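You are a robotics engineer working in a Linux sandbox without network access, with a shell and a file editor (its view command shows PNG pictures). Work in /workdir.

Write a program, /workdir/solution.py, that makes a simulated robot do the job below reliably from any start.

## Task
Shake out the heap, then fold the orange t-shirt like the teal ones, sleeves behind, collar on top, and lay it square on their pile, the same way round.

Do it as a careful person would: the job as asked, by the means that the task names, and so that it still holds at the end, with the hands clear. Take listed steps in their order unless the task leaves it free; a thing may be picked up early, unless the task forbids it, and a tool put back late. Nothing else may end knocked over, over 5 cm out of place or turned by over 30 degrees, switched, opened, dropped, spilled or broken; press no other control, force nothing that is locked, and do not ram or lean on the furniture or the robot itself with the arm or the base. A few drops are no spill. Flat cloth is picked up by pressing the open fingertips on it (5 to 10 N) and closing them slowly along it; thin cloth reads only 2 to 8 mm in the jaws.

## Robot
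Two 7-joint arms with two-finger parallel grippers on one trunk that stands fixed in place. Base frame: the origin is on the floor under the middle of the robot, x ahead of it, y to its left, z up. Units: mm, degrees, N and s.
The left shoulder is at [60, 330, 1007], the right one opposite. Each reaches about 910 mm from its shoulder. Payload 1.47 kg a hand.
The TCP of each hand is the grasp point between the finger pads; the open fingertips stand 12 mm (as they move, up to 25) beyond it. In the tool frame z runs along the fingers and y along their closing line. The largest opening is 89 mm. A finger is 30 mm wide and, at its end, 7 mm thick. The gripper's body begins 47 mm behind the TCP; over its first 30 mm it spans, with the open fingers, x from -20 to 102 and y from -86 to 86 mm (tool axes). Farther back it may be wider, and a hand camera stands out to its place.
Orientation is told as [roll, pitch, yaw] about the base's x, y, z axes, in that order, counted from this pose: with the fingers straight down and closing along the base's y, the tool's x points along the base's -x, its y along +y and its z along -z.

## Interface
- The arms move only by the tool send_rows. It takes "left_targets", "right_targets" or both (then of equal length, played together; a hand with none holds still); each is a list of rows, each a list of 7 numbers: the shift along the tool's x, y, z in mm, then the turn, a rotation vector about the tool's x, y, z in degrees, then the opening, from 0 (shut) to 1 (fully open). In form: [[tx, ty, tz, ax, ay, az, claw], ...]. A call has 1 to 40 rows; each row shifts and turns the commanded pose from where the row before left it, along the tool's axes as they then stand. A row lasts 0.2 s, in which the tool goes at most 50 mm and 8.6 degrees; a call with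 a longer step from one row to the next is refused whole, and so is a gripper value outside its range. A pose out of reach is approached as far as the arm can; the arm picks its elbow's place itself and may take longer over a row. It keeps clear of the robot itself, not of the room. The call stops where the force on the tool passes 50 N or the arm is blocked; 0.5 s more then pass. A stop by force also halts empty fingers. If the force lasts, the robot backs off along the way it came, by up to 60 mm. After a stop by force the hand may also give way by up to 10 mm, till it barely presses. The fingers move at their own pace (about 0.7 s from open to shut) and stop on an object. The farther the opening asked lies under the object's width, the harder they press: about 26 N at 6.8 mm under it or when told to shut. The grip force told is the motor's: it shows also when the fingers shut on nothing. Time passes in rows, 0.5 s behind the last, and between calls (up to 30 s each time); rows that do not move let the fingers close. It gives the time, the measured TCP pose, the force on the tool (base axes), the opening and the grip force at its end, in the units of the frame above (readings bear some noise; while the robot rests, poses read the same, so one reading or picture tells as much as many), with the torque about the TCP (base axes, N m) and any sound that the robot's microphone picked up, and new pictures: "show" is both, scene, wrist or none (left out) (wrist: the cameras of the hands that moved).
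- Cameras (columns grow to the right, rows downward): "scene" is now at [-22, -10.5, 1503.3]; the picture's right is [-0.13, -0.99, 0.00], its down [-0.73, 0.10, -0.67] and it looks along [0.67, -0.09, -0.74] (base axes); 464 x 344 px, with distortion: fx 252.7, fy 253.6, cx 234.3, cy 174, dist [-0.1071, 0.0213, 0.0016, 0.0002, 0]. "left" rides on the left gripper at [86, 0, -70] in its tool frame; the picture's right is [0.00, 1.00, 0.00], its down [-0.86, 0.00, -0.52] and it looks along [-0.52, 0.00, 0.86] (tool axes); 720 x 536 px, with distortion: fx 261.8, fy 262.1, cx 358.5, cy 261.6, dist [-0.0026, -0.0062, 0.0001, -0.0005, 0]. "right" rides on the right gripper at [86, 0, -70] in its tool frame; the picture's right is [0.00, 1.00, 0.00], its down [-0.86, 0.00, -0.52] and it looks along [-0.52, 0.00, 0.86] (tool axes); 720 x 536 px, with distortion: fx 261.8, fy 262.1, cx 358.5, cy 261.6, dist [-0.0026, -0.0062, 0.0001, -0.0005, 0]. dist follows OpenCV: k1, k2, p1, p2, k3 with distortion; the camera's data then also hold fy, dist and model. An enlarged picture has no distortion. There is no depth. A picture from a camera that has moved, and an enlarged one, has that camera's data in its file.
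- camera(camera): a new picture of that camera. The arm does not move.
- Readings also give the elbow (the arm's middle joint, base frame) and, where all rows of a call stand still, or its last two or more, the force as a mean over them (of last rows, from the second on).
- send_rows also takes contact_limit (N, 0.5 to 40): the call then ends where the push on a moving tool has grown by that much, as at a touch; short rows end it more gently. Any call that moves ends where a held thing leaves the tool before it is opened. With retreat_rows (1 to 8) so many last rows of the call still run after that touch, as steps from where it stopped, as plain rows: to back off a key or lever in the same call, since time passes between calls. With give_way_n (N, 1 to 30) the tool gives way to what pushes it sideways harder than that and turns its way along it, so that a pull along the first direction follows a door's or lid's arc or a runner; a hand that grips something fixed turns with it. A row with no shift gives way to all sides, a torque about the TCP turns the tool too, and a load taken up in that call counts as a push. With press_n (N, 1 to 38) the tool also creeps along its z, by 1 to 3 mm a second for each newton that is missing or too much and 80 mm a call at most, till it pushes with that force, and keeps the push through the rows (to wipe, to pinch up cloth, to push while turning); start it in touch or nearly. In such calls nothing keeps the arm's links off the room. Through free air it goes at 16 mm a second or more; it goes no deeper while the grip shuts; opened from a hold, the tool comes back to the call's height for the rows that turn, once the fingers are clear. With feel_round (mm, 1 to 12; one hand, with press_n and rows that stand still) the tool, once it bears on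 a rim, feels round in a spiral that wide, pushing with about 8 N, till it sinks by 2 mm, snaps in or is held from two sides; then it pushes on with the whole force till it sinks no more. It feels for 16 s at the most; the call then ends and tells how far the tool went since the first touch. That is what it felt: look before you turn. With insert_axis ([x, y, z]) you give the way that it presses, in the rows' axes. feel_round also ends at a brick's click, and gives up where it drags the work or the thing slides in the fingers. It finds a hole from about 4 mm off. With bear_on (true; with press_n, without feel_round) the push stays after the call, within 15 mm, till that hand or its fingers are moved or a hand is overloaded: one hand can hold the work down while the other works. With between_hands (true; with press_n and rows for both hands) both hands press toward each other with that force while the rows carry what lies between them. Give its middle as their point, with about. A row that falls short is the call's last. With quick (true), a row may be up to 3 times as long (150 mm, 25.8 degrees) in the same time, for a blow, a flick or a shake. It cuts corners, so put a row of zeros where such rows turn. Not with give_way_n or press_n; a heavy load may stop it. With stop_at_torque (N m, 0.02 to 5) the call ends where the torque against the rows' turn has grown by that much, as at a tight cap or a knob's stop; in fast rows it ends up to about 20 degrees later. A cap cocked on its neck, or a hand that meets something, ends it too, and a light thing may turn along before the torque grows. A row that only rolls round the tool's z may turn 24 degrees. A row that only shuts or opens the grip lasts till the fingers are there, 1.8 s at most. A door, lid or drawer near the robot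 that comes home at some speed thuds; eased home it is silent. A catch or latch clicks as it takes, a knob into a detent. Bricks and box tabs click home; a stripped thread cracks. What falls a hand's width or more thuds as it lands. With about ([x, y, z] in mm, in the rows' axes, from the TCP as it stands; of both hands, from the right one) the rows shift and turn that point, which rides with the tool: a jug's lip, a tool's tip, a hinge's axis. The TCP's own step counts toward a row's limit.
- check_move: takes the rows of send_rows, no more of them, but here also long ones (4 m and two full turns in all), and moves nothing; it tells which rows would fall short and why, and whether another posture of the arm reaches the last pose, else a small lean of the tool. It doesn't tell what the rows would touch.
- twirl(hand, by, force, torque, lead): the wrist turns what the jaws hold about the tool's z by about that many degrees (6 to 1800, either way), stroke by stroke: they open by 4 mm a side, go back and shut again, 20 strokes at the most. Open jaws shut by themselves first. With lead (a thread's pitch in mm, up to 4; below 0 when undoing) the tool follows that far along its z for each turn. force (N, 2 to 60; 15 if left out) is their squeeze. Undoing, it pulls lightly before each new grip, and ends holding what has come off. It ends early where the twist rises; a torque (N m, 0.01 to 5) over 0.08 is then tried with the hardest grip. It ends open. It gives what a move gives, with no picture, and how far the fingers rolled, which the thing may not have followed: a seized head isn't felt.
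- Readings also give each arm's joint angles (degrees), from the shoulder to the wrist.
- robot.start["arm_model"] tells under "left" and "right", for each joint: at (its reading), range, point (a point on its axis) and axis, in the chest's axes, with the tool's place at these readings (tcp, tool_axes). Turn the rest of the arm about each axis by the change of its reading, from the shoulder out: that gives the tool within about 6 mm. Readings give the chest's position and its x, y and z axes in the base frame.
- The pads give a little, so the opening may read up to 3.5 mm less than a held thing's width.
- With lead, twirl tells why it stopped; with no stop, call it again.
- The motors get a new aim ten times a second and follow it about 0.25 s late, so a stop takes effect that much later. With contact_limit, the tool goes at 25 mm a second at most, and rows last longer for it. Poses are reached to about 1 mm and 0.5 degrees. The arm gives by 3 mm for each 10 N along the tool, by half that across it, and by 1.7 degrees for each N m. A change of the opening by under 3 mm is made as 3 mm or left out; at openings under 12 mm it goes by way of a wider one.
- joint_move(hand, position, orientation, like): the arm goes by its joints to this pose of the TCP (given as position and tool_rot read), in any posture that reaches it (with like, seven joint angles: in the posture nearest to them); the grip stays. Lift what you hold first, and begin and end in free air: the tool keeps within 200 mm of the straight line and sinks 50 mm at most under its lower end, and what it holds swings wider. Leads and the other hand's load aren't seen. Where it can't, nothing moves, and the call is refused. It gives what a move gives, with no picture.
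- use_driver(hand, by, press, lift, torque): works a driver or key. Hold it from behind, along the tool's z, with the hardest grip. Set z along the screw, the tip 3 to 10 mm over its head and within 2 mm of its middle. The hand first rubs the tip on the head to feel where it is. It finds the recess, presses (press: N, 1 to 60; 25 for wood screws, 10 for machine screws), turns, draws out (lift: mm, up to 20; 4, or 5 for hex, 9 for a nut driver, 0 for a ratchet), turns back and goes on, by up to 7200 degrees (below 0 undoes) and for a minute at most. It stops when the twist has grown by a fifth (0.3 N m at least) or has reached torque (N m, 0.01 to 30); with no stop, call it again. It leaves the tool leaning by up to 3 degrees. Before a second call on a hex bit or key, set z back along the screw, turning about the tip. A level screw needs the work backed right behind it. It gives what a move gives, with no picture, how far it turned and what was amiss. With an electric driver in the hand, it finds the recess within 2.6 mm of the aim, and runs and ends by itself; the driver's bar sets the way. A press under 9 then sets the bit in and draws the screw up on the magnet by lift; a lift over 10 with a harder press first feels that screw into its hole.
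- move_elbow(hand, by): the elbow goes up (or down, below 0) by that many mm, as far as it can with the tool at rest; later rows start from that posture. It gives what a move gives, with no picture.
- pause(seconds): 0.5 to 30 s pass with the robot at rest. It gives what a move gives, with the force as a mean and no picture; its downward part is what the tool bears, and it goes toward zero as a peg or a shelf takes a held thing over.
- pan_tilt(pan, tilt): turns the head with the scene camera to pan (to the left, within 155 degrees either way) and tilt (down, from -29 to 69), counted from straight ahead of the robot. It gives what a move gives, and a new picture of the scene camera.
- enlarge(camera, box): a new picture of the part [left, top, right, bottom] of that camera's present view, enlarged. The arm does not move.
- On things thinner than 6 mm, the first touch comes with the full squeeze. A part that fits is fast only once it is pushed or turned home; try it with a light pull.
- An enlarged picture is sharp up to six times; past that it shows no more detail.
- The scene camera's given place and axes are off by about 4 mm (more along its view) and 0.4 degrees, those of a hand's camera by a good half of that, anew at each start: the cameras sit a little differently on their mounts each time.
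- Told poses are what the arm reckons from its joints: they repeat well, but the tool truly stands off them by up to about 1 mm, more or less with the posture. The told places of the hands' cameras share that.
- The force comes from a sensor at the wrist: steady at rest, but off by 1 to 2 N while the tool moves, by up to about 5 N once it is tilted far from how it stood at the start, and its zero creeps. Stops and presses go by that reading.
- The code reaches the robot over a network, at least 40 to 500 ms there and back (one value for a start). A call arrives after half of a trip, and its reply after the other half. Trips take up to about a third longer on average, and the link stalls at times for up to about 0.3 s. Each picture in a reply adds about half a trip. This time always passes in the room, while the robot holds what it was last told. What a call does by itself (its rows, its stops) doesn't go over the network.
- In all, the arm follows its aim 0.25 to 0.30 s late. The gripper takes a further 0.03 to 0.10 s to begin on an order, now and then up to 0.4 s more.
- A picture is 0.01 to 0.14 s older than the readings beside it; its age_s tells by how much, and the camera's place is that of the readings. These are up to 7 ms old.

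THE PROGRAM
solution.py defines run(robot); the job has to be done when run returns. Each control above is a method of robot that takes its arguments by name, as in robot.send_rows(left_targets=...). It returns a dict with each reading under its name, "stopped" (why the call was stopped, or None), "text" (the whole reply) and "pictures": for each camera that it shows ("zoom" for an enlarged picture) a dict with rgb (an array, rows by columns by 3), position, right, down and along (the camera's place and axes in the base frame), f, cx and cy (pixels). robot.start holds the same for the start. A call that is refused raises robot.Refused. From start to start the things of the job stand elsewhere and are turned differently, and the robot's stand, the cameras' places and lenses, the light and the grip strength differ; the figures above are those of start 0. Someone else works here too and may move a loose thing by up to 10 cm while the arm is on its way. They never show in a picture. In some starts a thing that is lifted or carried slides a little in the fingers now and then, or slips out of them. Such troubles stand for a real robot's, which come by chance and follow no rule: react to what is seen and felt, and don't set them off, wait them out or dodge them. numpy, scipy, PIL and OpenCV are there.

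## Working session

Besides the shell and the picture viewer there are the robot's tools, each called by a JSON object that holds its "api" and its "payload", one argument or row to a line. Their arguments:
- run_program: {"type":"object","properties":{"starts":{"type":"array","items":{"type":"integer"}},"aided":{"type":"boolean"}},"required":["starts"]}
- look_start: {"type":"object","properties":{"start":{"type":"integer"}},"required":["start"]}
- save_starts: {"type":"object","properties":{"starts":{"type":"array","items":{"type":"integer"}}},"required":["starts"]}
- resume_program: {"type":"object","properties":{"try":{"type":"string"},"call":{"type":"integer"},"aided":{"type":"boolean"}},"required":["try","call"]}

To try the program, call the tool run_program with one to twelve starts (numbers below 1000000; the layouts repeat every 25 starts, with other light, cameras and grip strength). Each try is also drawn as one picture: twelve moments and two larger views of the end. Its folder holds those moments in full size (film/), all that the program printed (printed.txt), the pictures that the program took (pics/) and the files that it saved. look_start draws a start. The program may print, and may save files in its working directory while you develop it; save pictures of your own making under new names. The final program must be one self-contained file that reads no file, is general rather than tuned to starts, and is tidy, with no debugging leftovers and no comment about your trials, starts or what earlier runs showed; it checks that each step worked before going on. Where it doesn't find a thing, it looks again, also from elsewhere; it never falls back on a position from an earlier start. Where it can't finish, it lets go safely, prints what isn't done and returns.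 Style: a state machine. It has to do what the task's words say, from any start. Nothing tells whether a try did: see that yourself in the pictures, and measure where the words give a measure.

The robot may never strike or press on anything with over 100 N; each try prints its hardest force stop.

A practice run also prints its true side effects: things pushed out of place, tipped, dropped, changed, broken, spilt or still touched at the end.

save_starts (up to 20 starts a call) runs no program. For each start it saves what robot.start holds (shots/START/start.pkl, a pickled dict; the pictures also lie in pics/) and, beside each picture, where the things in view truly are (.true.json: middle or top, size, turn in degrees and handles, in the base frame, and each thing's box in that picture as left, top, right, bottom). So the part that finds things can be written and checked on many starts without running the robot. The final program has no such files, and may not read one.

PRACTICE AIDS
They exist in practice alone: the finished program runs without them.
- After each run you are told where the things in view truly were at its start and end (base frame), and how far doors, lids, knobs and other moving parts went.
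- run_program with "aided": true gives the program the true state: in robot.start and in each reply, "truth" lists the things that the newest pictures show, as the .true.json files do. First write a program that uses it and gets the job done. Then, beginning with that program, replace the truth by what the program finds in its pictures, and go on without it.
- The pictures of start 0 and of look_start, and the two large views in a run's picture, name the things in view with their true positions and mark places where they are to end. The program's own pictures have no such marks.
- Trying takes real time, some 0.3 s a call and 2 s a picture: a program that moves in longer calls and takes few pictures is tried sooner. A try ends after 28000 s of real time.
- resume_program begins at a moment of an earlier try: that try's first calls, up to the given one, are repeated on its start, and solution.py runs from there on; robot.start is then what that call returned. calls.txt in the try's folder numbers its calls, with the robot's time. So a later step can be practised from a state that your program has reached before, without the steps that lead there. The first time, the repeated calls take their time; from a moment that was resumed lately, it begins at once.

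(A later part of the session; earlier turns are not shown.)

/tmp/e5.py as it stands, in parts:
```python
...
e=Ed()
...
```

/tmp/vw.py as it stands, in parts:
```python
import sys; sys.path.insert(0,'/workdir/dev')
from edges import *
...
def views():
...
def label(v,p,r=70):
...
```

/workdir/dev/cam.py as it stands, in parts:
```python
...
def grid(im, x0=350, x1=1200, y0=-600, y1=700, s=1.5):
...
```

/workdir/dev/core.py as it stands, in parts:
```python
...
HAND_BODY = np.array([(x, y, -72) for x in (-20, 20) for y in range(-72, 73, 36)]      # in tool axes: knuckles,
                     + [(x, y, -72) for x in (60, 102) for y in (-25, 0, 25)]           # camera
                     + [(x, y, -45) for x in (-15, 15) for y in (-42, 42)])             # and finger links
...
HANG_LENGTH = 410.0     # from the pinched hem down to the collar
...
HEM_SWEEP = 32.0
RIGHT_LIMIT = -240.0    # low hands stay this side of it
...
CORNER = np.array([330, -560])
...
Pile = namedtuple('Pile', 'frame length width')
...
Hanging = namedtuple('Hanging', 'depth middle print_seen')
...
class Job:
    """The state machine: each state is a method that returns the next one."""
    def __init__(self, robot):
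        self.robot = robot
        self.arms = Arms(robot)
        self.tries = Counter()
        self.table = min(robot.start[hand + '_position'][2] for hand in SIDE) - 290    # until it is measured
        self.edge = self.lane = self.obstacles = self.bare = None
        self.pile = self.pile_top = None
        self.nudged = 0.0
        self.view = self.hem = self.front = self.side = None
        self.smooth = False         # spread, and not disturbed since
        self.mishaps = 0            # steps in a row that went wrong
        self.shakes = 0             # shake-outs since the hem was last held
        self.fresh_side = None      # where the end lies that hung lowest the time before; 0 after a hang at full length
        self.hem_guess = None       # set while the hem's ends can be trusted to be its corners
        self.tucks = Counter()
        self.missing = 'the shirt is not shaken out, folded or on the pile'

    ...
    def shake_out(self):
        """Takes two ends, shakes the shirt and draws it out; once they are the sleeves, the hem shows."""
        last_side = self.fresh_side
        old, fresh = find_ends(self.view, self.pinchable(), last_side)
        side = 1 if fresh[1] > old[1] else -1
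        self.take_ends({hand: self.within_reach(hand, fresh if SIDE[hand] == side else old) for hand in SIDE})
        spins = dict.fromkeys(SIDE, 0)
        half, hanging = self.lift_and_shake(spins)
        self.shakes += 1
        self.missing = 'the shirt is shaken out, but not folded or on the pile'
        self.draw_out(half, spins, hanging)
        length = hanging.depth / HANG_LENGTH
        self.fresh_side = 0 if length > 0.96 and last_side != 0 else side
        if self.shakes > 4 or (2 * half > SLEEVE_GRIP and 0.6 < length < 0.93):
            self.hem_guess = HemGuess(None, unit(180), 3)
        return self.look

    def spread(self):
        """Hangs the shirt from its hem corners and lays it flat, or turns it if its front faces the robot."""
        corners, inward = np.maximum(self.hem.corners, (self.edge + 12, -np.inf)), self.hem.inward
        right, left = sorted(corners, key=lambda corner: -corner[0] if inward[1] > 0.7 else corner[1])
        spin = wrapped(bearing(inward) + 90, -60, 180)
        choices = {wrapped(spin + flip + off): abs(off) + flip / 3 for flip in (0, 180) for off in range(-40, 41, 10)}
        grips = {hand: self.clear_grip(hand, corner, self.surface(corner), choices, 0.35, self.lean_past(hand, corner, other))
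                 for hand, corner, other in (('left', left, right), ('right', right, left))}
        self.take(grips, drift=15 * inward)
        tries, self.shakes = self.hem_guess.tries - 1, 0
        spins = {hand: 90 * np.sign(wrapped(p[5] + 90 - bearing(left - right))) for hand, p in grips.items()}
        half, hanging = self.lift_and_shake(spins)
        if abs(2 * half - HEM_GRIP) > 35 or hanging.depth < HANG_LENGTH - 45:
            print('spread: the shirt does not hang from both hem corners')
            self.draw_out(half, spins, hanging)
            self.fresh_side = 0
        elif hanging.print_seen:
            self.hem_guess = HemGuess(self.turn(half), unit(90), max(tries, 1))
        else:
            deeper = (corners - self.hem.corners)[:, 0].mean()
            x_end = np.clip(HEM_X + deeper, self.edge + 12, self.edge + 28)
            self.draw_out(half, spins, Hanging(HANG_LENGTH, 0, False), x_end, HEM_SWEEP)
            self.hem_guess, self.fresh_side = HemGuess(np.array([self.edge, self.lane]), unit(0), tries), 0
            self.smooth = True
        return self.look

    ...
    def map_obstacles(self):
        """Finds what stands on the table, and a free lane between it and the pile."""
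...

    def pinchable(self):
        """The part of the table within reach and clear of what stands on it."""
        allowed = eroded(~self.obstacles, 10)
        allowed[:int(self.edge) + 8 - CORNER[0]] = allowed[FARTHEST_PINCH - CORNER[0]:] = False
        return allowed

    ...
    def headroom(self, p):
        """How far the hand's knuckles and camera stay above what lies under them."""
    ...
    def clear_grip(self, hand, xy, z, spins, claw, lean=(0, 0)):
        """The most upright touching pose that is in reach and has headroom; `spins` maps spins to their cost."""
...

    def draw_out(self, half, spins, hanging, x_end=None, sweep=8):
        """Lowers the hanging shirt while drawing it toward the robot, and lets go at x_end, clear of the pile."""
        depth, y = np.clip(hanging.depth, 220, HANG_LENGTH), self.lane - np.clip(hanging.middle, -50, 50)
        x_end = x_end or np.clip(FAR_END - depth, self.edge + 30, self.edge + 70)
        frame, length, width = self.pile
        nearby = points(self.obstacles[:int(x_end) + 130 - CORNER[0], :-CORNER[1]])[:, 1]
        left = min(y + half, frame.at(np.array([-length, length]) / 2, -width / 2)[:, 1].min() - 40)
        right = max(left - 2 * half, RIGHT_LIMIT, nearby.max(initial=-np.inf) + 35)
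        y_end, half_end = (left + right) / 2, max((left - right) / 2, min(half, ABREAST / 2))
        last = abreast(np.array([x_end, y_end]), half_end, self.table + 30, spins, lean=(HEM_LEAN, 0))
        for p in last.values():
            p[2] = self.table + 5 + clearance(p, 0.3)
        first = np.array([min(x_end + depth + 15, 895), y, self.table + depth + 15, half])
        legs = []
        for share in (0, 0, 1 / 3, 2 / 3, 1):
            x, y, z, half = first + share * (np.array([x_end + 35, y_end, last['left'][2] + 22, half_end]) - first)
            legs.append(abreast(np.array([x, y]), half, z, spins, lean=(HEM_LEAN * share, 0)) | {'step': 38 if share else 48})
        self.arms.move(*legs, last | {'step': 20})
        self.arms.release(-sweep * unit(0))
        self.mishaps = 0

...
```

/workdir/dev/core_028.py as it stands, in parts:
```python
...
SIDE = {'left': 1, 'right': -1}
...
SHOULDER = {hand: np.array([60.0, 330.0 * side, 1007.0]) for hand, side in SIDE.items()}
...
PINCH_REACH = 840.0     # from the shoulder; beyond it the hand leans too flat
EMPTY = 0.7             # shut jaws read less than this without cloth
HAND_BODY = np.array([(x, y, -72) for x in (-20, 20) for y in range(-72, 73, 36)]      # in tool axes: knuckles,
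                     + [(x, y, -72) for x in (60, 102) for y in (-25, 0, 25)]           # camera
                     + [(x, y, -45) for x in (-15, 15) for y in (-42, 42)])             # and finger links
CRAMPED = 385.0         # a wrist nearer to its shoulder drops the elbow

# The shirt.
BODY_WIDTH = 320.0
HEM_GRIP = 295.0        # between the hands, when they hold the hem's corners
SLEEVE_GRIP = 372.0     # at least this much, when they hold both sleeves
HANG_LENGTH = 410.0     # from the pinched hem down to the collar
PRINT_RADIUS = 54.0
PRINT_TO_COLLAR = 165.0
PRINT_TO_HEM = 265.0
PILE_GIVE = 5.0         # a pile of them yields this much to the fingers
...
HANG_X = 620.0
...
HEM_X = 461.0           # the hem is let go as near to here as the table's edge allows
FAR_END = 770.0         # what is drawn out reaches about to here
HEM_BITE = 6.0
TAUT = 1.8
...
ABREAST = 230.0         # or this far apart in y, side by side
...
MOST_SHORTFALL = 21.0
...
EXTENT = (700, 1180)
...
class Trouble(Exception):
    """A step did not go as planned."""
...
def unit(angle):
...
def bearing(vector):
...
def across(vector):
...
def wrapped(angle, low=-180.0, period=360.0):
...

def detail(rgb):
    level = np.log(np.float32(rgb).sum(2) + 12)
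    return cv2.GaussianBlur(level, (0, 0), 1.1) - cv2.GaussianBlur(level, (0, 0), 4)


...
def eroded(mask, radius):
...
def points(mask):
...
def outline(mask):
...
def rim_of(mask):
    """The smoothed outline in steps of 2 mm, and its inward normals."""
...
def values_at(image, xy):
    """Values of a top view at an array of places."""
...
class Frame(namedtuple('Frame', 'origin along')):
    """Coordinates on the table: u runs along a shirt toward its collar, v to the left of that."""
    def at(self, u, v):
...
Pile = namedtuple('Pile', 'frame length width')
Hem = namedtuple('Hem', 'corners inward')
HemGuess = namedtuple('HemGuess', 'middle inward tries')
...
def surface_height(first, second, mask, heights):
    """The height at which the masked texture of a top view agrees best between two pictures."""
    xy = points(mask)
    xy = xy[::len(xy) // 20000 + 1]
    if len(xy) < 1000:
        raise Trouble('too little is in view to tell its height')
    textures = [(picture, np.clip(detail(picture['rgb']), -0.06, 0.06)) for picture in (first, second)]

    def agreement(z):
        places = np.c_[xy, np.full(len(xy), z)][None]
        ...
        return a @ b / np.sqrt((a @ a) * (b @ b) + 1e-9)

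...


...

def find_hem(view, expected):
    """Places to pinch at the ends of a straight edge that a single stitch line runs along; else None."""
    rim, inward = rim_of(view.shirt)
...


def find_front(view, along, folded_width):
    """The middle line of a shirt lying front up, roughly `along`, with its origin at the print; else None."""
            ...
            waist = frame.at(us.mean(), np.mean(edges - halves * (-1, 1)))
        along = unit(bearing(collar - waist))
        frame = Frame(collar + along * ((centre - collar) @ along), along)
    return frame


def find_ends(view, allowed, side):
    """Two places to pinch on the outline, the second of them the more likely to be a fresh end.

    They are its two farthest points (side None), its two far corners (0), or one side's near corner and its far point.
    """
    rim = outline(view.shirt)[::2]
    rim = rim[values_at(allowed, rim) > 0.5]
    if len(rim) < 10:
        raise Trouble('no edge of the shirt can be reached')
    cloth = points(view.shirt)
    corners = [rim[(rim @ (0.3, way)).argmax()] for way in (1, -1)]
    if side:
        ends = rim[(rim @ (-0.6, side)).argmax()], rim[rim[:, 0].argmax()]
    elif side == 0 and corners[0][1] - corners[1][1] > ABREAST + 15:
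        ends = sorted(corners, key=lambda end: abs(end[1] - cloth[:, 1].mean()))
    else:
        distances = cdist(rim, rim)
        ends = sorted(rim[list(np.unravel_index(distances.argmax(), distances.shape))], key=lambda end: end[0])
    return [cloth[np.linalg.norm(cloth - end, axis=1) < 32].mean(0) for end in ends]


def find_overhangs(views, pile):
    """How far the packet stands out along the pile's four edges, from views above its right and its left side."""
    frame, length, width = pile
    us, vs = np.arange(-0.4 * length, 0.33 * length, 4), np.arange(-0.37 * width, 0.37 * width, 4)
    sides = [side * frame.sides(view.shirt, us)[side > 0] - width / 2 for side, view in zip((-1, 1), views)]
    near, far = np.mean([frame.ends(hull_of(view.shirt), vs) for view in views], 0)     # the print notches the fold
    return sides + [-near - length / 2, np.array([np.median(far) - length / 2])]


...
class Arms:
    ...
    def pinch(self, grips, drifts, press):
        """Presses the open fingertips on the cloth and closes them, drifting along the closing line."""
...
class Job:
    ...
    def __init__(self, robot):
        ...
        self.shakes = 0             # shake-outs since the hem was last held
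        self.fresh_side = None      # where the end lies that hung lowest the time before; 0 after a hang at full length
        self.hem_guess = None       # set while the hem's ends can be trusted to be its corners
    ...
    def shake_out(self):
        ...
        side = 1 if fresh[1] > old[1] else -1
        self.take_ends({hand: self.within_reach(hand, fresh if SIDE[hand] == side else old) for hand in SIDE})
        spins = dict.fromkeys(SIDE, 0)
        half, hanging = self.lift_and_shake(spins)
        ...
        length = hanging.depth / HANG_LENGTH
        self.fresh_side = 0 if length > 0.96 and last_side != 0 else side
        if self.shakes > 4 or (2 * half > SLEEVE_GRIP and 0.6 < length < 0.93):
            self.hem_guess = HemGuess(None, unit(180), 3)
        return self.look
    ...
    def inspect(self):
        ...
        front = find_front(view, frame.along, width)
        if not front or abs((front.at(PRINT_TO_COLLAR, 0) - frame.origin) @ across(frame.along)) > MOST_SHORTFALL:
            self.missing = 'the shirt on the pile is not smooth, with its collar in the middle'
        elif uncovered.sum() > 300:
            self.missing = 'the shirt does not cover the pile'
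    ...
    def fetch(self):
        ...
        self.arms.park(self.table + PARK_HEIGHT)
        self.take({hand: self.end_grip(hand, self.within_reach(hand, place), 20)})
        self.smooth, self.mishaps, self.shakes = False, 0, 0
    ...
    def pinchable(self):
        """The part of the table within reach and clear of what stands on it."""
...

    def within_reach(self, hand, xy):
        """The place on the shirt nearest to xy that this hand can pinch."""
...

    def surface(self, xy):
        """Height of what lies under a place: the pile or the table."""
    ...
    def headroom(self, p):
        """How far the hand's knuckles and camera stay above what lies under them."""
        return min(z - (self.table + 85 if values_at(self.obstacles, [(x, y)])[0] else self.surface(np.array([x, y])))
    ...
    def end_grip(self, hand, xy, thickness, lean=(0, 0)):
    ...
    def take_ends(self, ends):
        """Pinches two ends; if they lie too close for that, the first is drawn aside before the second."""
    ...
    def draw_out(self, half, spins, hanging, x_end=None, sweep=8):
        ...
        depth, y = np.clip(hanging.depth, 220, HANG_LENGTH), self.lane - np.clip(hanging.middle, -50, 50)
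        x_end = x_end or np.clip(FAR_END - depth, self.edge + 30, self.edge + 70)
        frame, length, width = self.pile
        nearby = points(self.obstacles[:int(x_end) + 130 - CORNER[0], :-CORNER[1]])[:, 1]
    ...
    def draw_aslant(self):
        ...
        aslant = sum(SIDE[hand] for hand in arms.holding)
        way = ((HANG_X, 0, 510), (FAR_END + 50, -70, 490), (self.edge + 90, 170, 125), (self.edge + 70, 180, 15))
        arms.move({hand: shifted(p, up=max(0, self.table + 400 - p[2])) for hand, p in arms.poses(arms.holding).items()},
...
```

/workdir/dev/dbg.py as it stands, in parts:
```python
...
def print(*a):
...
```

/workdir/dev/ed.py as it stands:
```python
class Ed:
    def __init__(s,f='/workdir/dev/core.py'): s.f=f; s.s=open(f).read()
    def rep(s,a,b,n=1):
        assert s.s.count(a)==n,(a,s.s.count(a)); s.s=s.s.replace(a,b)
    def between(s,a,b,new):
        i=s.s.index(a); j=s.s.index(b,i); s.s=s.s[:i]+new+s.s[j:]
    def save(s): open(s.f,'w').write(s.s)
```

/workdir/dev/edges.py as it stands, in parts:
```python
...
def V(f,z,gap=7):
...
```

View /tmp/m1.png

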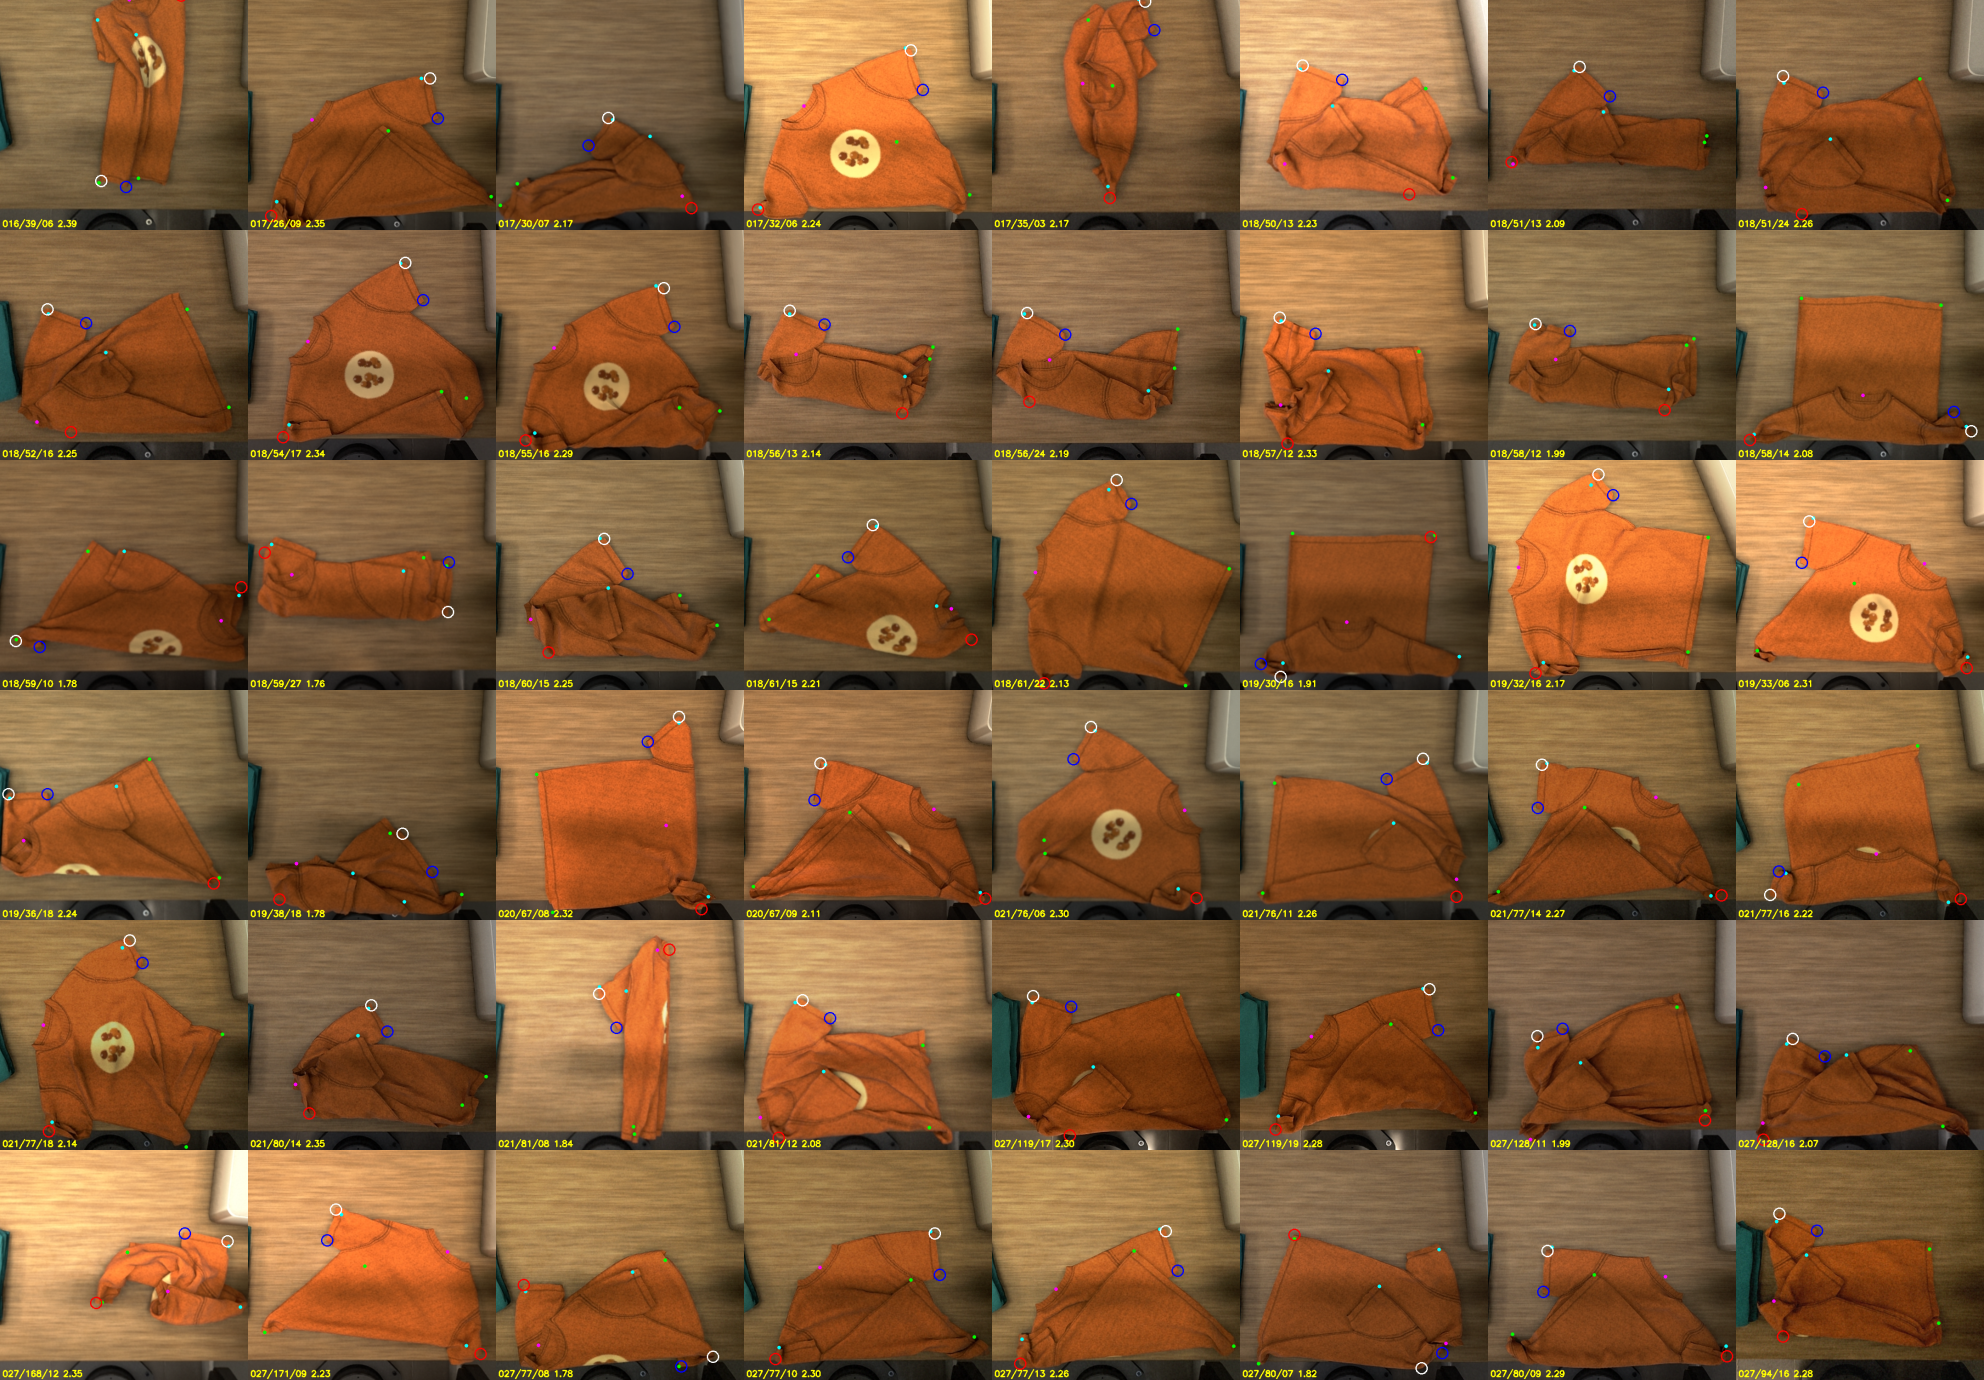

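```bash
cd /workdir; cat > /tmp/hx.py <<'EOF'
import glob,re
for r in sorted(glob.glob('/workdir/runs/02[0178]_start*')):
    L=open(r+'/log.txt').read(); b=re.split(r'^== ',L,flags=re.M)[1:]
    for i,x in enumerate(b):
        if x.startswith('spread'):
            look=b[i-1]; e=re.search(r'edge ([\d.]+) lane ([-\d.]+).*obst ([\d.]+) ([-\d.]+)',look); h=re.findall(r'array\(\[\s*([-\d.]+)\s*,\s*([-\d.]+)\s*\]\)',look[look.index('find_hem'):])
            d=re.search(r'depth=([\d.]+), middle=([-\d.]+)',b[i-2])
            print(r.split('/')[-1].replace('_start','/'),'edge',e[1][:3],'lane',e[2],'obst',e[3],e[4],'hem',[(int(float(a)),int(float(c))) for a,c in h[:2]],'depth',d and (d[1],d[2][:4])); break
EOF
python3 /tmp/hx.py
```

```text
020/62 edge 447 lane 9.0 obst 631.0 -193.0 hem [(739, -167), (752, 109)] depth ('290.0', '-10.')
020/63 edge 450 lane 9.0 obst 634.0 -232.0 hem [(744, -147), (748, 134)] depth ('280.0', '-22.')
020/64 edge 450 lane 9.0 obst 634.0 -240.0 hem [(748, -137), (761, 140)] depth ('280.0', '20.4')
020/65 edge 447 lane 9.0 obst 631.0 -244.0 hem [(729, -166), (745, 109)] depth ('308.0', '-15.')
020/66 edge 452 lane 9.0 obst 636.0 -221.0 hem [(750, -134), (739, 146)] depth ('292.0', '12.2')
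020/67 edge 451 lane 9.0 obst 635.0 -218.0 hem [(749, -141), (745, 135)] depth ('278.0', '-23.')
020/68 edge 448 lane 9.0 obst 632.0 -190.0 hem [(765, -134), (754, 150)] depth ('274.0', '20.6')
020/69 edge 445 lane 9.0 obst 629.0 -280.0 hem [(804, -142), (781, 137)] depth ('268.0', '13.8')
020/70 edge 451 lane 9.0 obst 635.0 -226.0 hem [(744, -146), (757, 135)] depth ('285.8000000000029', '32.3')
020/71 edge 450 lane 9.0 obst 634.0 -229.0 hem [(752, -141), (749, 139)] depth ('278.0', '-20.')
020/72 edge 448 lane 9.0 obst 632.0 -212.0 hem [(755, -137), (768, 140)] depth ('284.0', '10.2')
020/73 edge 449 lane 9.0 obst 633.0 -170.0 hem [(737, -150), (762, 128)] depth ('288.0', '19.5')
021/74 edge 452 lane 9.0 obst 626.0 -166.0 hem [(772, -136), (765, 139)] depth ('268.0', '15.5')
021/75 edge 450 lane 9.0 obst 624.0 -187.0 hem [(732, -137), (749, 128)] depth ('280.0', '25.2')
021/76 edge 449 lane 9.0 obst 623.0 -179.0 hem [(768, -115), (731, 156)] depth ('356.0', '0.64')
021/77 edge 451 lane 9.0 obst 625.0 -192.0 hem [(760, -129), (750, 153)] depth ('272.0', '-16.')
021/78 edge 451 lane 9.0 obst 625.0 -205.0 hem [(785, -130), (765, 151)] depth ('274.0', '12.6')
021/79 edge 445 lane 9.0 obst 619.0 -224.0 hem [(753, -133), (744, 144)] depth ('282.0', '-21.')
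021/80 edge 449 lane 9.0 obst 623.0 -196.0 hem [(726, -166), (744, 105)] depth ('288.0', '-17.')
021/81 edge 448 lane 9.0 obst 622.0 -231.0 hem [(788, -119), (762, 153)] depth ('266.0', '18.4')
021/82 edge 448 lane 9.0 obst 622.0 -208.0 hem [(745, -141), (758, 139)] depth ('272.0', '21.3')
021/83 edge 455 lane 9.0 obst 629.0 -221.0 hem [(745, -166), (769, 113)] depth ('292.0', '36.8')
021/84 edge 447 lane 9.0 obst 621.0 -231.0 hem [(773, -118), (750, 157)] depth ('278.0', '15.5')
027/113 edge 450 lane 9.0 obst 624.0 -225.0 hem [(788, -122), (763, 156)] depth ('266.0', '15.7')
027/119 edge 452 lane 9.0 obst 714.0 -270.0 hem [(746, -195), (747, 79)] depth ('286.0', '-23.')
027/128 edge 452 lane 9.0 obst 626.0 -202.0 hem [(799, -134), (774, 143)] depth ('250.0', '-22.')
027/146 edge 451 lane 9.0 obst 625.0 -217.0 hem [(750, -142), (754, 134)] depth ('276.0', '-29.')
027/154 edge 452 lane 9.0 obst 626.0 -222.0 hem [(740, -142), (742, 137)] depth ('286.0', '-21.')
027/168 edge 450 lane 9.0 obst 624.0 -173.0 hem [(758, -138), (755, 139)] depth ('268.0', '-17.')
027/169 edge 455 lane 9.0 obst 629.0 -266.0 hem [(746, -194), (744, 82)] depth ('294.0', '-24.')
027/171 edge 451 lane 9.0 obst 625.0 -228.0 hem [(760, -139), (760, 141)] depth ('270.0', '-26.')
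027/77 edge 451 lane 9.0 obst 625.0 -192.0 hem [(755, -171), (749, 107)] depth ('278.0', '-19.')
027/80 edge 449 lane 9.0 obst 623.0 -195.0 hem [(721, -170), (740, 101)] depth ('290.0', '-15.')
027/81 edge 448 lane 9.0 obst 622.0 -229.0 hem [(772, -122), (754, 152)] depth ('278.0', '16.8')
027/94 edge 474 lane 9.0 obst 648.0 -263.0 hem [(763, -199), (769, 83)] depth ('284.0', '-27.')
028/110 edge 450 lane 9.0 obst 624.0 -189.0 hem [(738, -172), (757, 105)] depth ('296.0', '-13.')
028/119 edge 452 lane 9.0 obst 714.0 -270.0 hem [(786, -156), (768, 122)] depth ('298.58000000000175', '10.6')
028/123 edge 447 lane 9.0 obst 621.0 -167.0 hem [(738, -155), (753, 124)] depth ('282.0', '35.9')
028/126 edge 450 lane 9.0 obst 624.0 -179.0 hem [(776, -99), (728, 143)] depth ('358.0', '14.9')
028/128 edge 452 lane 9.0 obst 626.0 -201.0 hem [(806, -133), (772, 147)] depth ('248.8000000000029', '-27.')
028/134 edge 446 lane 9.0 obst 620.0 -225.0 hem [(758, -139), (755, 141)] depth ('274.0', '-15.')
028/137 edge 449 lane 9.0 obst 623.0 -184.0 hem [(732, -170), (751, 105)] depth ('296.0', '-7.8')
028/159 edge 446 lane 9.0 obst 620.0 -229.0 hem [(768, -133), (756, 149)] depth ('266.0', '-15.')
028/168 edge 450 lane 9.0 obst 624.0 -174.0 hem [(756, -107), (713, 150)] depth ('334.0', '10.2')
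028/171 edge 451 lane 9.0 obst 625.0 -229.0 hem [(759, -137), (757, 137)] depth ('268.0', '-26.')
028/77 edge 451 lane 9.0 obst 625.0 -189.0 hem [(748, -170), (747, 108)] depth ('274.0', '-17.')
028/94 edge 453 lane 9.0 obst 627.0 -264.0 hem [(750, -192), (749, 86)] depth ('274.0', '-24.')
```

```bash
cd /workdir/dev; cat > /tmp/ed1.py <<'EOF'
import sys; sys.path.insert(0,'/workdir/dev')
from ed import Ed
e=Ed()
e.between("HAND_BODY = np.array(","CRAMPED",'''HAND_BODY = np.array([(x, y, -72) for x in (-20, 20) for y in range(-72, 73, 36)]      # in tool axes: knuckles,
                     + [(x, y, -72) for x in (60, 102) for y in (-25, 0, 25)]           # camera,
                     + [(-46, y, z) for y in (-40, 0, 40) for z in (-88, -130, -175)]   # housing
                     + [(x, y, -45) for x in (-15, 15) for y in (-42, 42)])             # and finger links
''')
e.rep("SLEEVE_GRIP = 372.0 ","SLEEVE_GRIP = 355.0 ")
e.rep("PRINT_RADIUS = 54.0\n","PRINT_RADIUS = 54.0\nNECK_WIDTH = 98.0\n")
e.between("def find_hem(view, expected):","def find_front(",'''def find_stretches(view, counts):
    """All stretches of the outline that are `counts` steps long, and how far a stitch line runs along each."""
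    rim, inward = rim_of(view.shirt)
    depths = np.arange(-2.0, 30)
    level = values_at(brightness(view.rgb), rim + depths[:, None, None] * inward)
    level = ndimage.gaussian_filter(level, (0.6, 2.5), mode=('nearest', 'wrap'))
    dip = np.min([np.roll(level, k, 0) for k in (-6, -5, -4, -3, 3, 4)], 0) - level
    weight = np.interp(depths, (3, 4, 9, 19, 23), (0, 0.5, 1, 1, 0))
    stitch = (np.clip((dip - 0.03) / 0.05, 0, 1) * weight[:, None]).max(0)
    before, after = rim - np.roll(rim, 9, 0), np.roll(rim, -9, 0) - rim
    bend = wrapped(np.degrees(np.arctan2(*after.T[::-1]) - np.arctan2(*before.T[::-1])))
    corner = np.clip(bend / 75, -0.3, 1) + bend / 2000
    total = np.cumsum(np.r_[0, np.tile(stitch - np.maximum(-bend - 20, 0) / 6, 2)])
    first, count = (grid.ravel() for grid in np.meshgrid(np.arange(len(rim)), counts, indexing='ij'))
    ends = np.array([first, (first + count) % len(rim)])
    chord = np.linalg.norm(rim[ends[1]] - rim[ends[0]], axis=1)
    return Stretches(rim, bend, ends, corner[ends], chord, 2 * (total[first + count] - total[first]), 1 - chord / (2 * count))


def find_hem(view, expected):
    """Places to pinch at the ends of a long, straight, stitched edge; else None."""
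    rim, _, ends, corners, chord, stitched, slack = find_stretches(view, np.arange(120, 171))
    score = stitched / 310 + 0.2 * corners.sum(0) - 1.5 * slack - np.maximum(chord - BODY_WIDTH + 4, 0) / 100
    if expected is not None:
        score += 0.35 * (np.linalg.norm(rim[ends].mean(0) - expected, axis=1) < 55)
    if score.max() < 0.78:
        return None
    first, last = ends[:, score.argmax()]
    way = unit(bearing(across(rim[last] - rim[first])))
    return Hem([rim[index % len(rim)] + HEM_BITE * way for index in (first + 8, last - 8)], way)


def find_cuff(view):
    """The tip of a sleeve, a short stitched edge beside the armpit's notch, and the way to the other; else None."""
    rim, bend, ends, corners, chord, stitched, slack = find_stretches(view, np.arange(28, 56))
    notch = np.clip(-ndimage.minimum_filter1d(bend, 41, mode='wrap') / 70, 0, 1)[(ends + [[-30], [30]]) % len(rim)]
    score = np.minimum(stitched / (chord - 8), 1) + 0.8 * corners.min(0) - 1.5 * slack + 0.6 * notch.max(0)
    if score.max() < 1.9:
        return None
    first, last = rim[ends[:, score.argmax()]]
    tip, underarm = (first, last) if notch[:, score.argmax()].argmax() else (last, first)
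    return tip, across(last - first) + 0.2 * (underarm - tip)


''')
e.rep('''def detail(rgb):
    level = np.log(np.float32(rgb).sum(2) + 12)
    return cv2.GaussianBlur(level, (0, 0), 1.1) - cv2.GaussianBlur(level, (0, 0), 4)
''','''def brightness(rgb):
    return np.log(np.float32(rgb).sum(2) + 12)


def detail(rgb, fine, coarse):
    level = brightness(rgb)
    return cv2.GaussianBlur(level, (0, 0), fine) - cv2.GaussianBlur(level, (0, 0), coarse)
''')
e.rep("detail(picture['rgb']), -0.06","detail(picture['rgb'], 1.1, 4), -0.06")
e.rep("Hem = namedtuple('Hem'","Stretches = namedtuple('Stretches', 'rim bend ends corners chord stitched slack')\nHem = namedtuple('Hem'")
e.rep('''        along = unit(bearing(collar - waist))
        frame = Frame(collar + along * ((centre - collar) @ along), along)
    return frame
''','''        along = unit(bearing(collar - waist))
        frame = Frame(collar + along * ((centre - collar) @ along), along)
    return frame if np.linalg.norm(necks[0] - necks[1]) > NECK_WIDTH - 20 else None


def is_creased(view, front):
    """Whether dark folds cross the shirt's plain part, away from its edge, collar and print."""
    plain = eroded(view.shirt, 12) & eroded(~view.print, 10)
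    folds = points(plain & (detail(view.rgb, 1.5, 5) < -0.13))
    return (np.linalg.norm(folds - front.at(PRINT_TO_COLLAR, 0), axis=1) > 72).sum() > 40
''')
e.between("def find_ends(","def find_overhangs(",'''def find_ends(view, allowed, side):
    """Two places to pinch on the outline, the second of them the more likely to be a fresh end.

    A heap (side None) is taken by its farthest points, a shirt that hung from its hem (0) by its far corners.
    Else they are a sleeve and the end opposite, or one side's near corner and the far point.
    """
    rim = outline(view.shirt)[::2]
    rim = rim[values_at(allowed, rim) > 0.5]
    if len(rim) < 10:
        raise Trouble('no edge of the shirt can be reached')
    cloth = points(view.shirt)
    corners = [rim[(rim @ (0.3, way)).argmax()] for way in (1, -1)]
    cuff = side is not None and find_cuff(view)
    if side == 0 and corners[0][1] - corners[1][1] > ABREAST + 15:
        ends = sorted(corners, key=lambda end: abs(end[1] - cloth[:, 1].mean()))
    elif cuff:
        tip, way = cuff
        distances, opposite = np.linalg.norm(rim - tip, axis=1), (rim @ way).argmax()
        ends = rim[opposite if distances[opposite] > BODY_WIDTH else distances.argmax()], rim[distances.argmin()]
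    elif side:
        ends = rim[(rim @ (-0.6, side)).argmax()], rim[rim[:, 0].argmax()]
    else:
        distances = cdist(rim, rim)
        ends = sorted(rim[list(np.unravel_index(distances.argmax(), distances.shape))], key=lambda end: end[0])
    return [cloth[np.linalg.norm(cloth - end, axis=1) < 32].mean(0) for end in ends]


''')
e.rep('''        self.take_ends({hand: self.within_reach(hand, fresh if SIDE[hand] == side else old) for hand in SIDE})
''','''        self.take_ends({hand: self.with_room(hand, fresh if SIDE[hand] == side else old) for hand in SIDE})
''')
e.rep('''        self.fresh_side = 0 if length > 0.96 and last_side != 0 else side
        if self.shakes > 4 or (2 * half > SLEEVE_GRIP and 0.6 < length < 0.93):
''','''        self.fresh_side = 0 if length > 0.9 and 2 * half < HEM_GRIP - 25 and last_side != 0 else side
        if self.shakes > 4 or (2 * half > SLEEVE_GRIP and 0.5 < length < 0.93):
''')
e.rep('''0 after a hang at full length''','''0 after a hang from the hem''')
e.rep('''        if not front or abs((front.at(PRINT_TO_COLLAR, 0) - frame.origin) @ across(frame.along)) > MOST_SHORTFALL:
            self.missing = 'the shirt on the pile is not smooth, with its collar in the middle'
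''','''        if not front or is_creased(view, front):
            self.missing = 'the shirt on the pile is not smooth'
        elif abs((front.at(PRINT_TO_COLLAR, 0) - frame.origin) @ across(frame.along)) > MOST_SHORTFALL:
            self.missing = 'the collar is not in the middle of the pile'
''')
e.rep("self.end_grip(hand, self.within_reach(hand, place), 20)","self.end_grip(hand, self.with_room(hand, place), 20)")
e.between("    def within_reach(self, hand, xy):","    def surface(self",'''    def with_room(self, hand, xy):
        """The place on the shirt nearest to xy where this hand has the reach and the room to pinch."""
        cloth = np.r_[[xy], points(eroded(self.view.shirt, 10) & self.pinchable())]
        cloth = cloth[np.linalg.norm(cloth - SHOULDER[hand][:2], axis=1) < PINCH_REACH]
        while len(cloth):
            place = cloth[np.linalg.norm(cloth - xy, axis=1).argmin()]
            try:
                self.end_grip(hand, place, 0)
                return place
            except Trouble:
                cloth = cloth[np.linalg.norm(cloth - place, axis=1) > 25]
        raise Trouble('the %s hand cannot reach the shirt' % hand)

''')
e.rep("        x_end = x_end or np.clip(FAR_END - depth, self.edge + 30, self.edge + 70)\n","        x_end = x_end or self.edge + 33\n")
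e.rep("FAR_END = 770.0         # what is drawn out reaches about to here\n","")
e.rep("(FAR_END + 50, -70, 490)","(HANG_X + 200, -70, 490)")
e.rep('''"""How far the hand's knuckles and camera stay above what lies under them."""''','''"""How far the hand's body stays above what lies under it."""''')
e.save()
EOF
python3 /tmp/ed1.py
cat > /tmp/e4.py <<'EOF'
exec(open('/tmp/vw.py').read())
from collections import Counter
old={}; exec(open('/workdir/dev/core_028.py').read(),old)
C=Counter(); allowed=np.ones(EXTENT,bool); allowed[:458-330]=allowed[870-330:]=False
for v in views():
    a,b=find_hem(v,None),old['find_hem'](v,None)
    C['hem same']+=(a is None)==(b is None) and (a is None or np.allclose(a.corners,b.corners))
    c=find_cuff(v)
    if c:
        C['cuff',label(v,c[0],90).upper()]+=1
        C['pair',''.join(sorted(label(v,p,90).upper() for p in find_ends(v,allowed,1)))]+=1
    C['all']+=1
for k in sorted(C,key=str): print(k,C[k])
EOF
python3 /tmp/e4.py
```

```text
('cuff', 'H') 2
('cuff', 'S') 98
('pair', '.H') 1
('pair', '.S') 2
('pair', 'HN') 1
('pair', 'HS') 34
('pair', 'NS') 1
('pair', 'SS') 61
all 252
hem same 252
```

```bash
cd /workdir/dev; cat > /tmp/e5.py <<'EOF'
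import sys; sys.path.insert(0,'/workdir/dev')
from edges import *
from multiprocessing import Pool
import edges
OLD=np.array([p for p in HAND_BODY if p[0]!=-46]); NEW=HAND_BODY.copy()
def job(f,edge):
    j=Job.__new__(Job); j.view,d=V(f,743); j.table=740.; j.edge=edge; j.pile_top=782.
    P=d['P'] or dict(centre=[640,353],yaw=-90); j.pile=Pile(Frame(np.array(P['centre'][:2]),unit(P['yaw']+90)),222,183); j.map_obstacles(); return j
def one(a):
    f,edge=a; j=job(f,edge); h=find_hem(j.view,None)
    if not h or h.inward[0]>-0.85: return None
    corners,inward=np.array(h.corners),h.inward
    right,left=sorted(corners,key=lambda c:c[1]); spin=wrapped(bearing(inward)+90,-60,180)
    choices = {wrapped(spin + flip + off): abs(off) + flip / 3 for flip in (0, 180) for off in range(-40, 41, 10)}
    out=[f.split('/')[-2][:3]+'/'+f.split('/')[-2][9:],np.int_(right).tolist()]
    for body in (OLD,NEW):
        edges.HAND_BODY=body
        try: p=j.clear_grip('right',right,740.,choices,.35); edges.HAND_BODY=NEW; out.append((np.int_(p[3:6]).tolist(),int(j.headroom(p))))
        except Trouble: out.append('NO ROOM')
    return out
if __name__=='__main__':
    A=[]
    for r in sorted(glob.glob('/workdir/runs/0[12]*_start*')):
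        if int(r.split('/')[-1][:3])<18: continue
        L=open(r+'/log.txt').read(); m=re.search(r'edge ([\d.]+)',L)
        a=sorted(glob.glob(r+'/*.pkl'))
        for f,g in zip(a,a[1:]):
            if f.endswith('shake_out.pkl') and not g.endswith('shake_out.pkl') and m: A.append((f,float(m[1])))
    with Pool(2) as p: out=[o for o in p.map(one,A) if o]
    print(len(out))
    for o in out:
        if o[2]!=o[3] or o[3]=='NO ROOM' or o[3][1]<30: print(*o)
EOF
time python3 /tmp/e5.py
```

```text
100
018/50 [730, -166] ([0, 0, 85], 3) ([0, 0, 95], 45)
018/51 [748, -140] ([1, 9, 81], -3) ([8, -14, 121], 43)
018/51 [760, -147] ([9, -11, 130], 15) ([9, -11, 130], 15)
018/52 [759, -162] ([2, 15, 81], -8) ([10, -16, 121], 39)
018/55 [734, -173] ([0, 0, 85], 3) ([5, -19, 105], 37)
018/57 [726, -171] ([0, 0, 85], 3) ([0, 0, 105], 45)
018/57 [753, -151] ([1, 10, 80], -4) ([10, -17, 120], 37)
018/61 [831, -58] NO ROOM NO ROOM
019/26 [783, -125] ([7, 26, 74], -20) ([21, -21, 134], 18)
019/27 [779, -138] ([6, 18, 70], 26) ([6, 18, 70], 26)
019/28 [776, -125] ([6, 21, 73], 23) ([6, 21, 73], 23)
020/62 [739, -167] ([3, -10, 106], 13) ([5, -19, 106], 18)
020/68 [765, -133] ([3, 22, 82], -16) ([12, -14, 132], 39)
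020/72 [755, -137] ([1, 21, 87], -15) ([2, 12, 77], 34)
021/74 [772, -135] ([5, 17, 71], 29) ([5, 17, 71], 29)
021/76 [768, -116] ([4, 20, 76], -13) ([15, -14, -43], 24)
021/76 [757, -134] ([1, 21, 86], -15) ([11, -16, 126], 37)
021/78 [785, -130] ([7, 25, 74], 16) ([7, 25, 74], 16)
021/80 [726, -168] ([0, 0, 85], 3) ([1, -9, 95], 44)
027/128 [799, -134] ([11, 23, 64], -19) ([26, -27, -45], 35)
027/168 [756, -111] ([2, 18, 81], -11) ([13, -14, 131], 37)
027/77 [755, -170] ([1, 10, 81], -4) ([6, -11, 121], 43)
027/77 [767, -160] ([3, 19, 80], -12) ([10, -12, 130], 43)
027/80 [721, -169] ([0, 0, 85], 3) ([0, 0, 95], 45)
027/80 [752, -126] ([0, 21, 88], 23) ([0, 21, 88], 23)
028/110 [738, -171] ([0, 0, 85], 2) ([0, 0, 95], 44)
028/126 [776, -98] ([7, 21, 71], 22) ([7, 21, 71], 22)
028/128 [806, -133] ([11, 28, 67], -25) ([28, -26, -42], 34)
028/137 [732, -170] ([0, 0, 106], 3) ([5, -19, 106], 18)
028/168 [756, -105] ([3, 17, 79], 29) ([3, 17, 79], 29)
028/77 [748, -171] ([0, 11, 90], -5) ([4, -6, 120], 44)
real	0m52.411s
user	1m33.305s
sys	0m4.238s
```

```bash
cd /workdir/dev; cat > /tmp/ed2.py <<'EOF'
import sys; sys.path.insert(0,'/workdir/dev')
from ed import Ed
e=Ed()
e.rep("        self.draw_out(half, spins, hanging)\n        length","        self.draw_out_loosely(half, spins, hanging)\n        length")
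e.rep("            self.draw_out(half, spins, hanging)\n            self.fresh_side = 0","            self.draw_out_loosely(half, spins, hanging)\n            self.fresh_side = 0")
e.rep("self.draw_out(half, spins, Hanging(HANG_LENGTH, 0, False), x_end, HEM_SWEEP)","self.draw_out(half, spins, HANG_LENGTH, self.lane, x_end, HEM_SWEEP)")
e.between("    def draw_out(self","        y_end, half_end =",'''    def draw_out_loosely(self, half, spins, hanging):
        """Draws out a shirt that is to be taken up again, with room for a hand at its far corners."""
        y = np.clip(self.free_from(self.edge + 360) + BODY_WIDTH / 2 + 55, self.lane, self.lane + 35)
        self.draw_out(half, spins, np.clip(hanging.depth, 220, HANG_LENGTH), y - np.clip(hanging.middle, -50, 50),
                      self.edge + 33, 8)

    def draw_out(self, half, spins, depth, y, x_end, sweep):
        """Lowers the hanging shirt while drawing it toward the robot, and lets go at x_end, clear of the pile."""
        frame, length, width = self.pile
        left = min(y + half, frame.at(np.array([-length, length]) / 2, -width / 2)[:, 1].min() - 40)
        right = max(left - 2 * half, RIGHT_LIMIT, self.free_from(x_end + 130) + 35)
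''')
e.rep('''    def pinchable(self):''','''    def free_from(self, x):
        """The y at which the free table begins on the right, up to x."""
        return points(self.obstacles[:int(x) - CORNER[0], :-CORNER[1]])[:, 1].max(initial=-np.inf)

    def pinchable(self):''')
e.rep('''        right, left = sorted(corners,''','''        tries = self.hem_guess.tries - 1
        self.hem_guess = self.hem_guess._replace(tries=tries)
        right, left = sorted(corners,''')
e.rep("        tries, self.shakes = self.hem_guess.tries - 1, 0\n","        self.shakes = 0\n")
e.save()
EOF
python3 /tmp/ed2.py; grep -n "own_hand" core.py; grep -n "release" ../runs/028_start94/log.txt | head -5; sed -n 50,56p ../runs/028_start94/calls.txt | cut -c1-600; cat /tmp/turn.py; cat mock2.py | head -60
```

```text
988:        own_hand = (x < self.edge + 200) & (y < -290)
989:        standing = opened(view.grey & ~hull_of(view.shirt) & (x > self.edge + 40) & ~own_hand, 8)
82:#37 release<draw_out<shake_out t=73.5 w=296 l [482, 165, 838] op26.3 F[0.2, -0.1, 0.3] e311 q[21, 0, 1, 139, -7, 32, 28] | r [482, -238, 837] op26.3 F[0.1, 0.0, -0.2] e-323 q[11, -4, 1, 144, -4, 30, 16]
118:#52 release<turn<spread t=108.9 w=449 l [783, -68, 843] op26.3 F[-0.4, -0.2, 0.0] e177 q[33, 60, -4, 53, -16, 37, 43] | r [498, -68, 840] op26.9 F[0.6, -0.1, 0.0] e-290 q[20, 6, 12, 133, -29, 25, 57]
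155:#67 release<draw_out<shake_out t=142.6 w=629 l [509, 166, 837] op26.3 F[-0.1, 0.0, 0.4] e304 q[18, 4, 2, 134, -7, 32, 26] | r [510, -240, 837] op26.3 F[0.1, 0.5, 0.0] e-319 q[11, 0, 0, 138, -4, 31, 15]
191:#82 release<draw_out<shake_out t=175.3 w=796 l [469, 166, 837] op27.2 F[-0.2, 0.0, 0.1] e314 q[22, -2, 1, 141, -7, 31, 29] | r [469, -240, 836] op27.2 F[0.8, 0.3, 0.5] e-326 q[13, -6, 0, 146, -4, 30, 16]
227:#97 release<turn<spread t=211.3 w=965 l [797, -67, 844] op26.9 F[-0.4, 0.3, 0.0] e174 q[35, 61, -8, 54, -14, 32, 43] | r [498, -68, 839] op26.3 F[0.5, 0.1, 0.1] e-289 q[20, 6, 12, 133, -28, 26, 57]
50 99.8 s send_rows
51 106.5 s send_rows
52 108.9 s send_rows
53 110.6 s joint_move
54 112.3 s joint_move
55 114.5 s send_rows
56 114.7 s enlarge
import re,glob,sys,numpy as np,json
def tips(l): return np.array(re.findall(r'[lr] \[(-?\d+), (-?\d+), (-?\d+)\]',l),int)
def T(l): return np.array(json.loads(re.findall(r'T (\[\[.*\]\])',l)[0]))
kind=sys.argv[1]; thr=float(sys.argv[2])
for run in sys.argv[3:]:
  n=0; bad=[]
  for d in sorted(glob.glob(f'/workdir/runs/{run}_start*')):
    L=open(d+'/log.txt').read().split('\n')
    for i,l in enumerate(L):
        if l.startswith('#') and 'release<'+kind in l and L[i-1].startswith('     T'):
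            after=[x for x in L[i+1:i+12] if x.startswith('     T')]
            if len(after)<2 or not L[i+1].startswith('     T'): continue
            a,b,c=T(L[i-1])[:2],T(after[0])[:2],T(after[-1])[:2]; t=tips(L[i-2])
            if len(t)<2: continue
            n+=1; m=np.linalg.norm((c-a)[:,:2],axis=1); k=m.argmax(); h=np.linalg.norm(t-a[k],axis=1).argmin()
            if m[k]>thr: bad.append('   %s %s hand %s op%s F%s corner %s -> %s -> %s'%(d[-11:],'lr'[h],t[h],re.findall(r'op([\d.]+)',L[i-2])[h],re.findall(r'F(\[[^]]*\])',L[i-2])[h],a[k],b[k],c[k]))
  print(run,n,len(bad)); print('\n'.join(bad))
"""Dry run of core.py with canned looks."""
import sys,pickle,json; sys.path.insert(0,'/workdir/dev')
from mock import Mock
from show import load
exec(open('/workdir/dev/core.py').read()); np.set_printoptions(precision=1,suppress=True)
def mk(start,looks,pile=(640,355,5),seen=(0,),**consts):
    globals().update(consts)
    m=Mock(start,looks); it=iter(looks); sn=iter(seen)
    globals()['find_hanging']=lambda *a: Hanging(410 if sys._getframe(2).f_code.co_name=='spread' else 300,0,bool(next(sn,0))); globals()['SLEEVE_GRIP']=100
    class J(Job):
        def survey(s):
            s.arms.park(955); s.pictures_from((610,50),410,1); s.pictures_from((600,330),290,1)
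            s.table=740; s.pile_top=781; s.view=View([m.start['pictures']['left']],743); s.edge=447; s.map_obstacles(); s.bare=s.view.wood&False; s.feel_table(s.view); s.table=740
            s.pile=Pile(Frame(np.array(pile[:2],float),unit(pile[2])),213,178); return s.shake_out
        def pictures_from(s,xy,h,skip=0):
            m.cur=m.start['pictures']|{'zoom':0}; Job.pictures_from(s,xy,h)
            if skip: return
            p=pickle.load(open('/workdir/runs/'+next(it),'rb'))['pictures']; print('  t',round(m.t),'calls',m.calls); return [p['left'],p['zoom']]
        def still_there(s,*a): return True
        def clear_grip(s,*a):
            p=Job.clear_grip(s,*a); print('   grip',a[0],p,round(s.headroom(p))); return p
    for n in MOST_TRIES.keys()-{'survey','relay'}|{'inspect'}:
        def f(s,n=n): print('==',n); return getattr(Job,n)(s)
        f.__name__=n; setattr(J,n,f)
    try: J(m).run(); print('end',round(m.t))
    except StopIteration: print('out of pictures')
if __name__=='__main__':
    R='016_start47/'; import glob,os; F=[R+os.path.basename(f) for f in sorted(glob.glob('/workdir/runs/'+R+'*.pkl'))]; print(F)
    mk(47,[F[2],F[3],F[4],F[5],F[5],F[1],F[5],F[7],F[7],F[7],F[2]],pile=(666,352,10),seen=(0,0))
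    R='016_start38/'; F=[R+os.path.basename(f) for f in sorted(glob.glob('/workdir/runs/'+R+'*.pkl'))]; print(F)
    mk(38,[F[2],F[3],F[4],F[5],F[6],F[8],F[8],F[8],F[2]],pile=(633,355,0),seen=(0,1))
```

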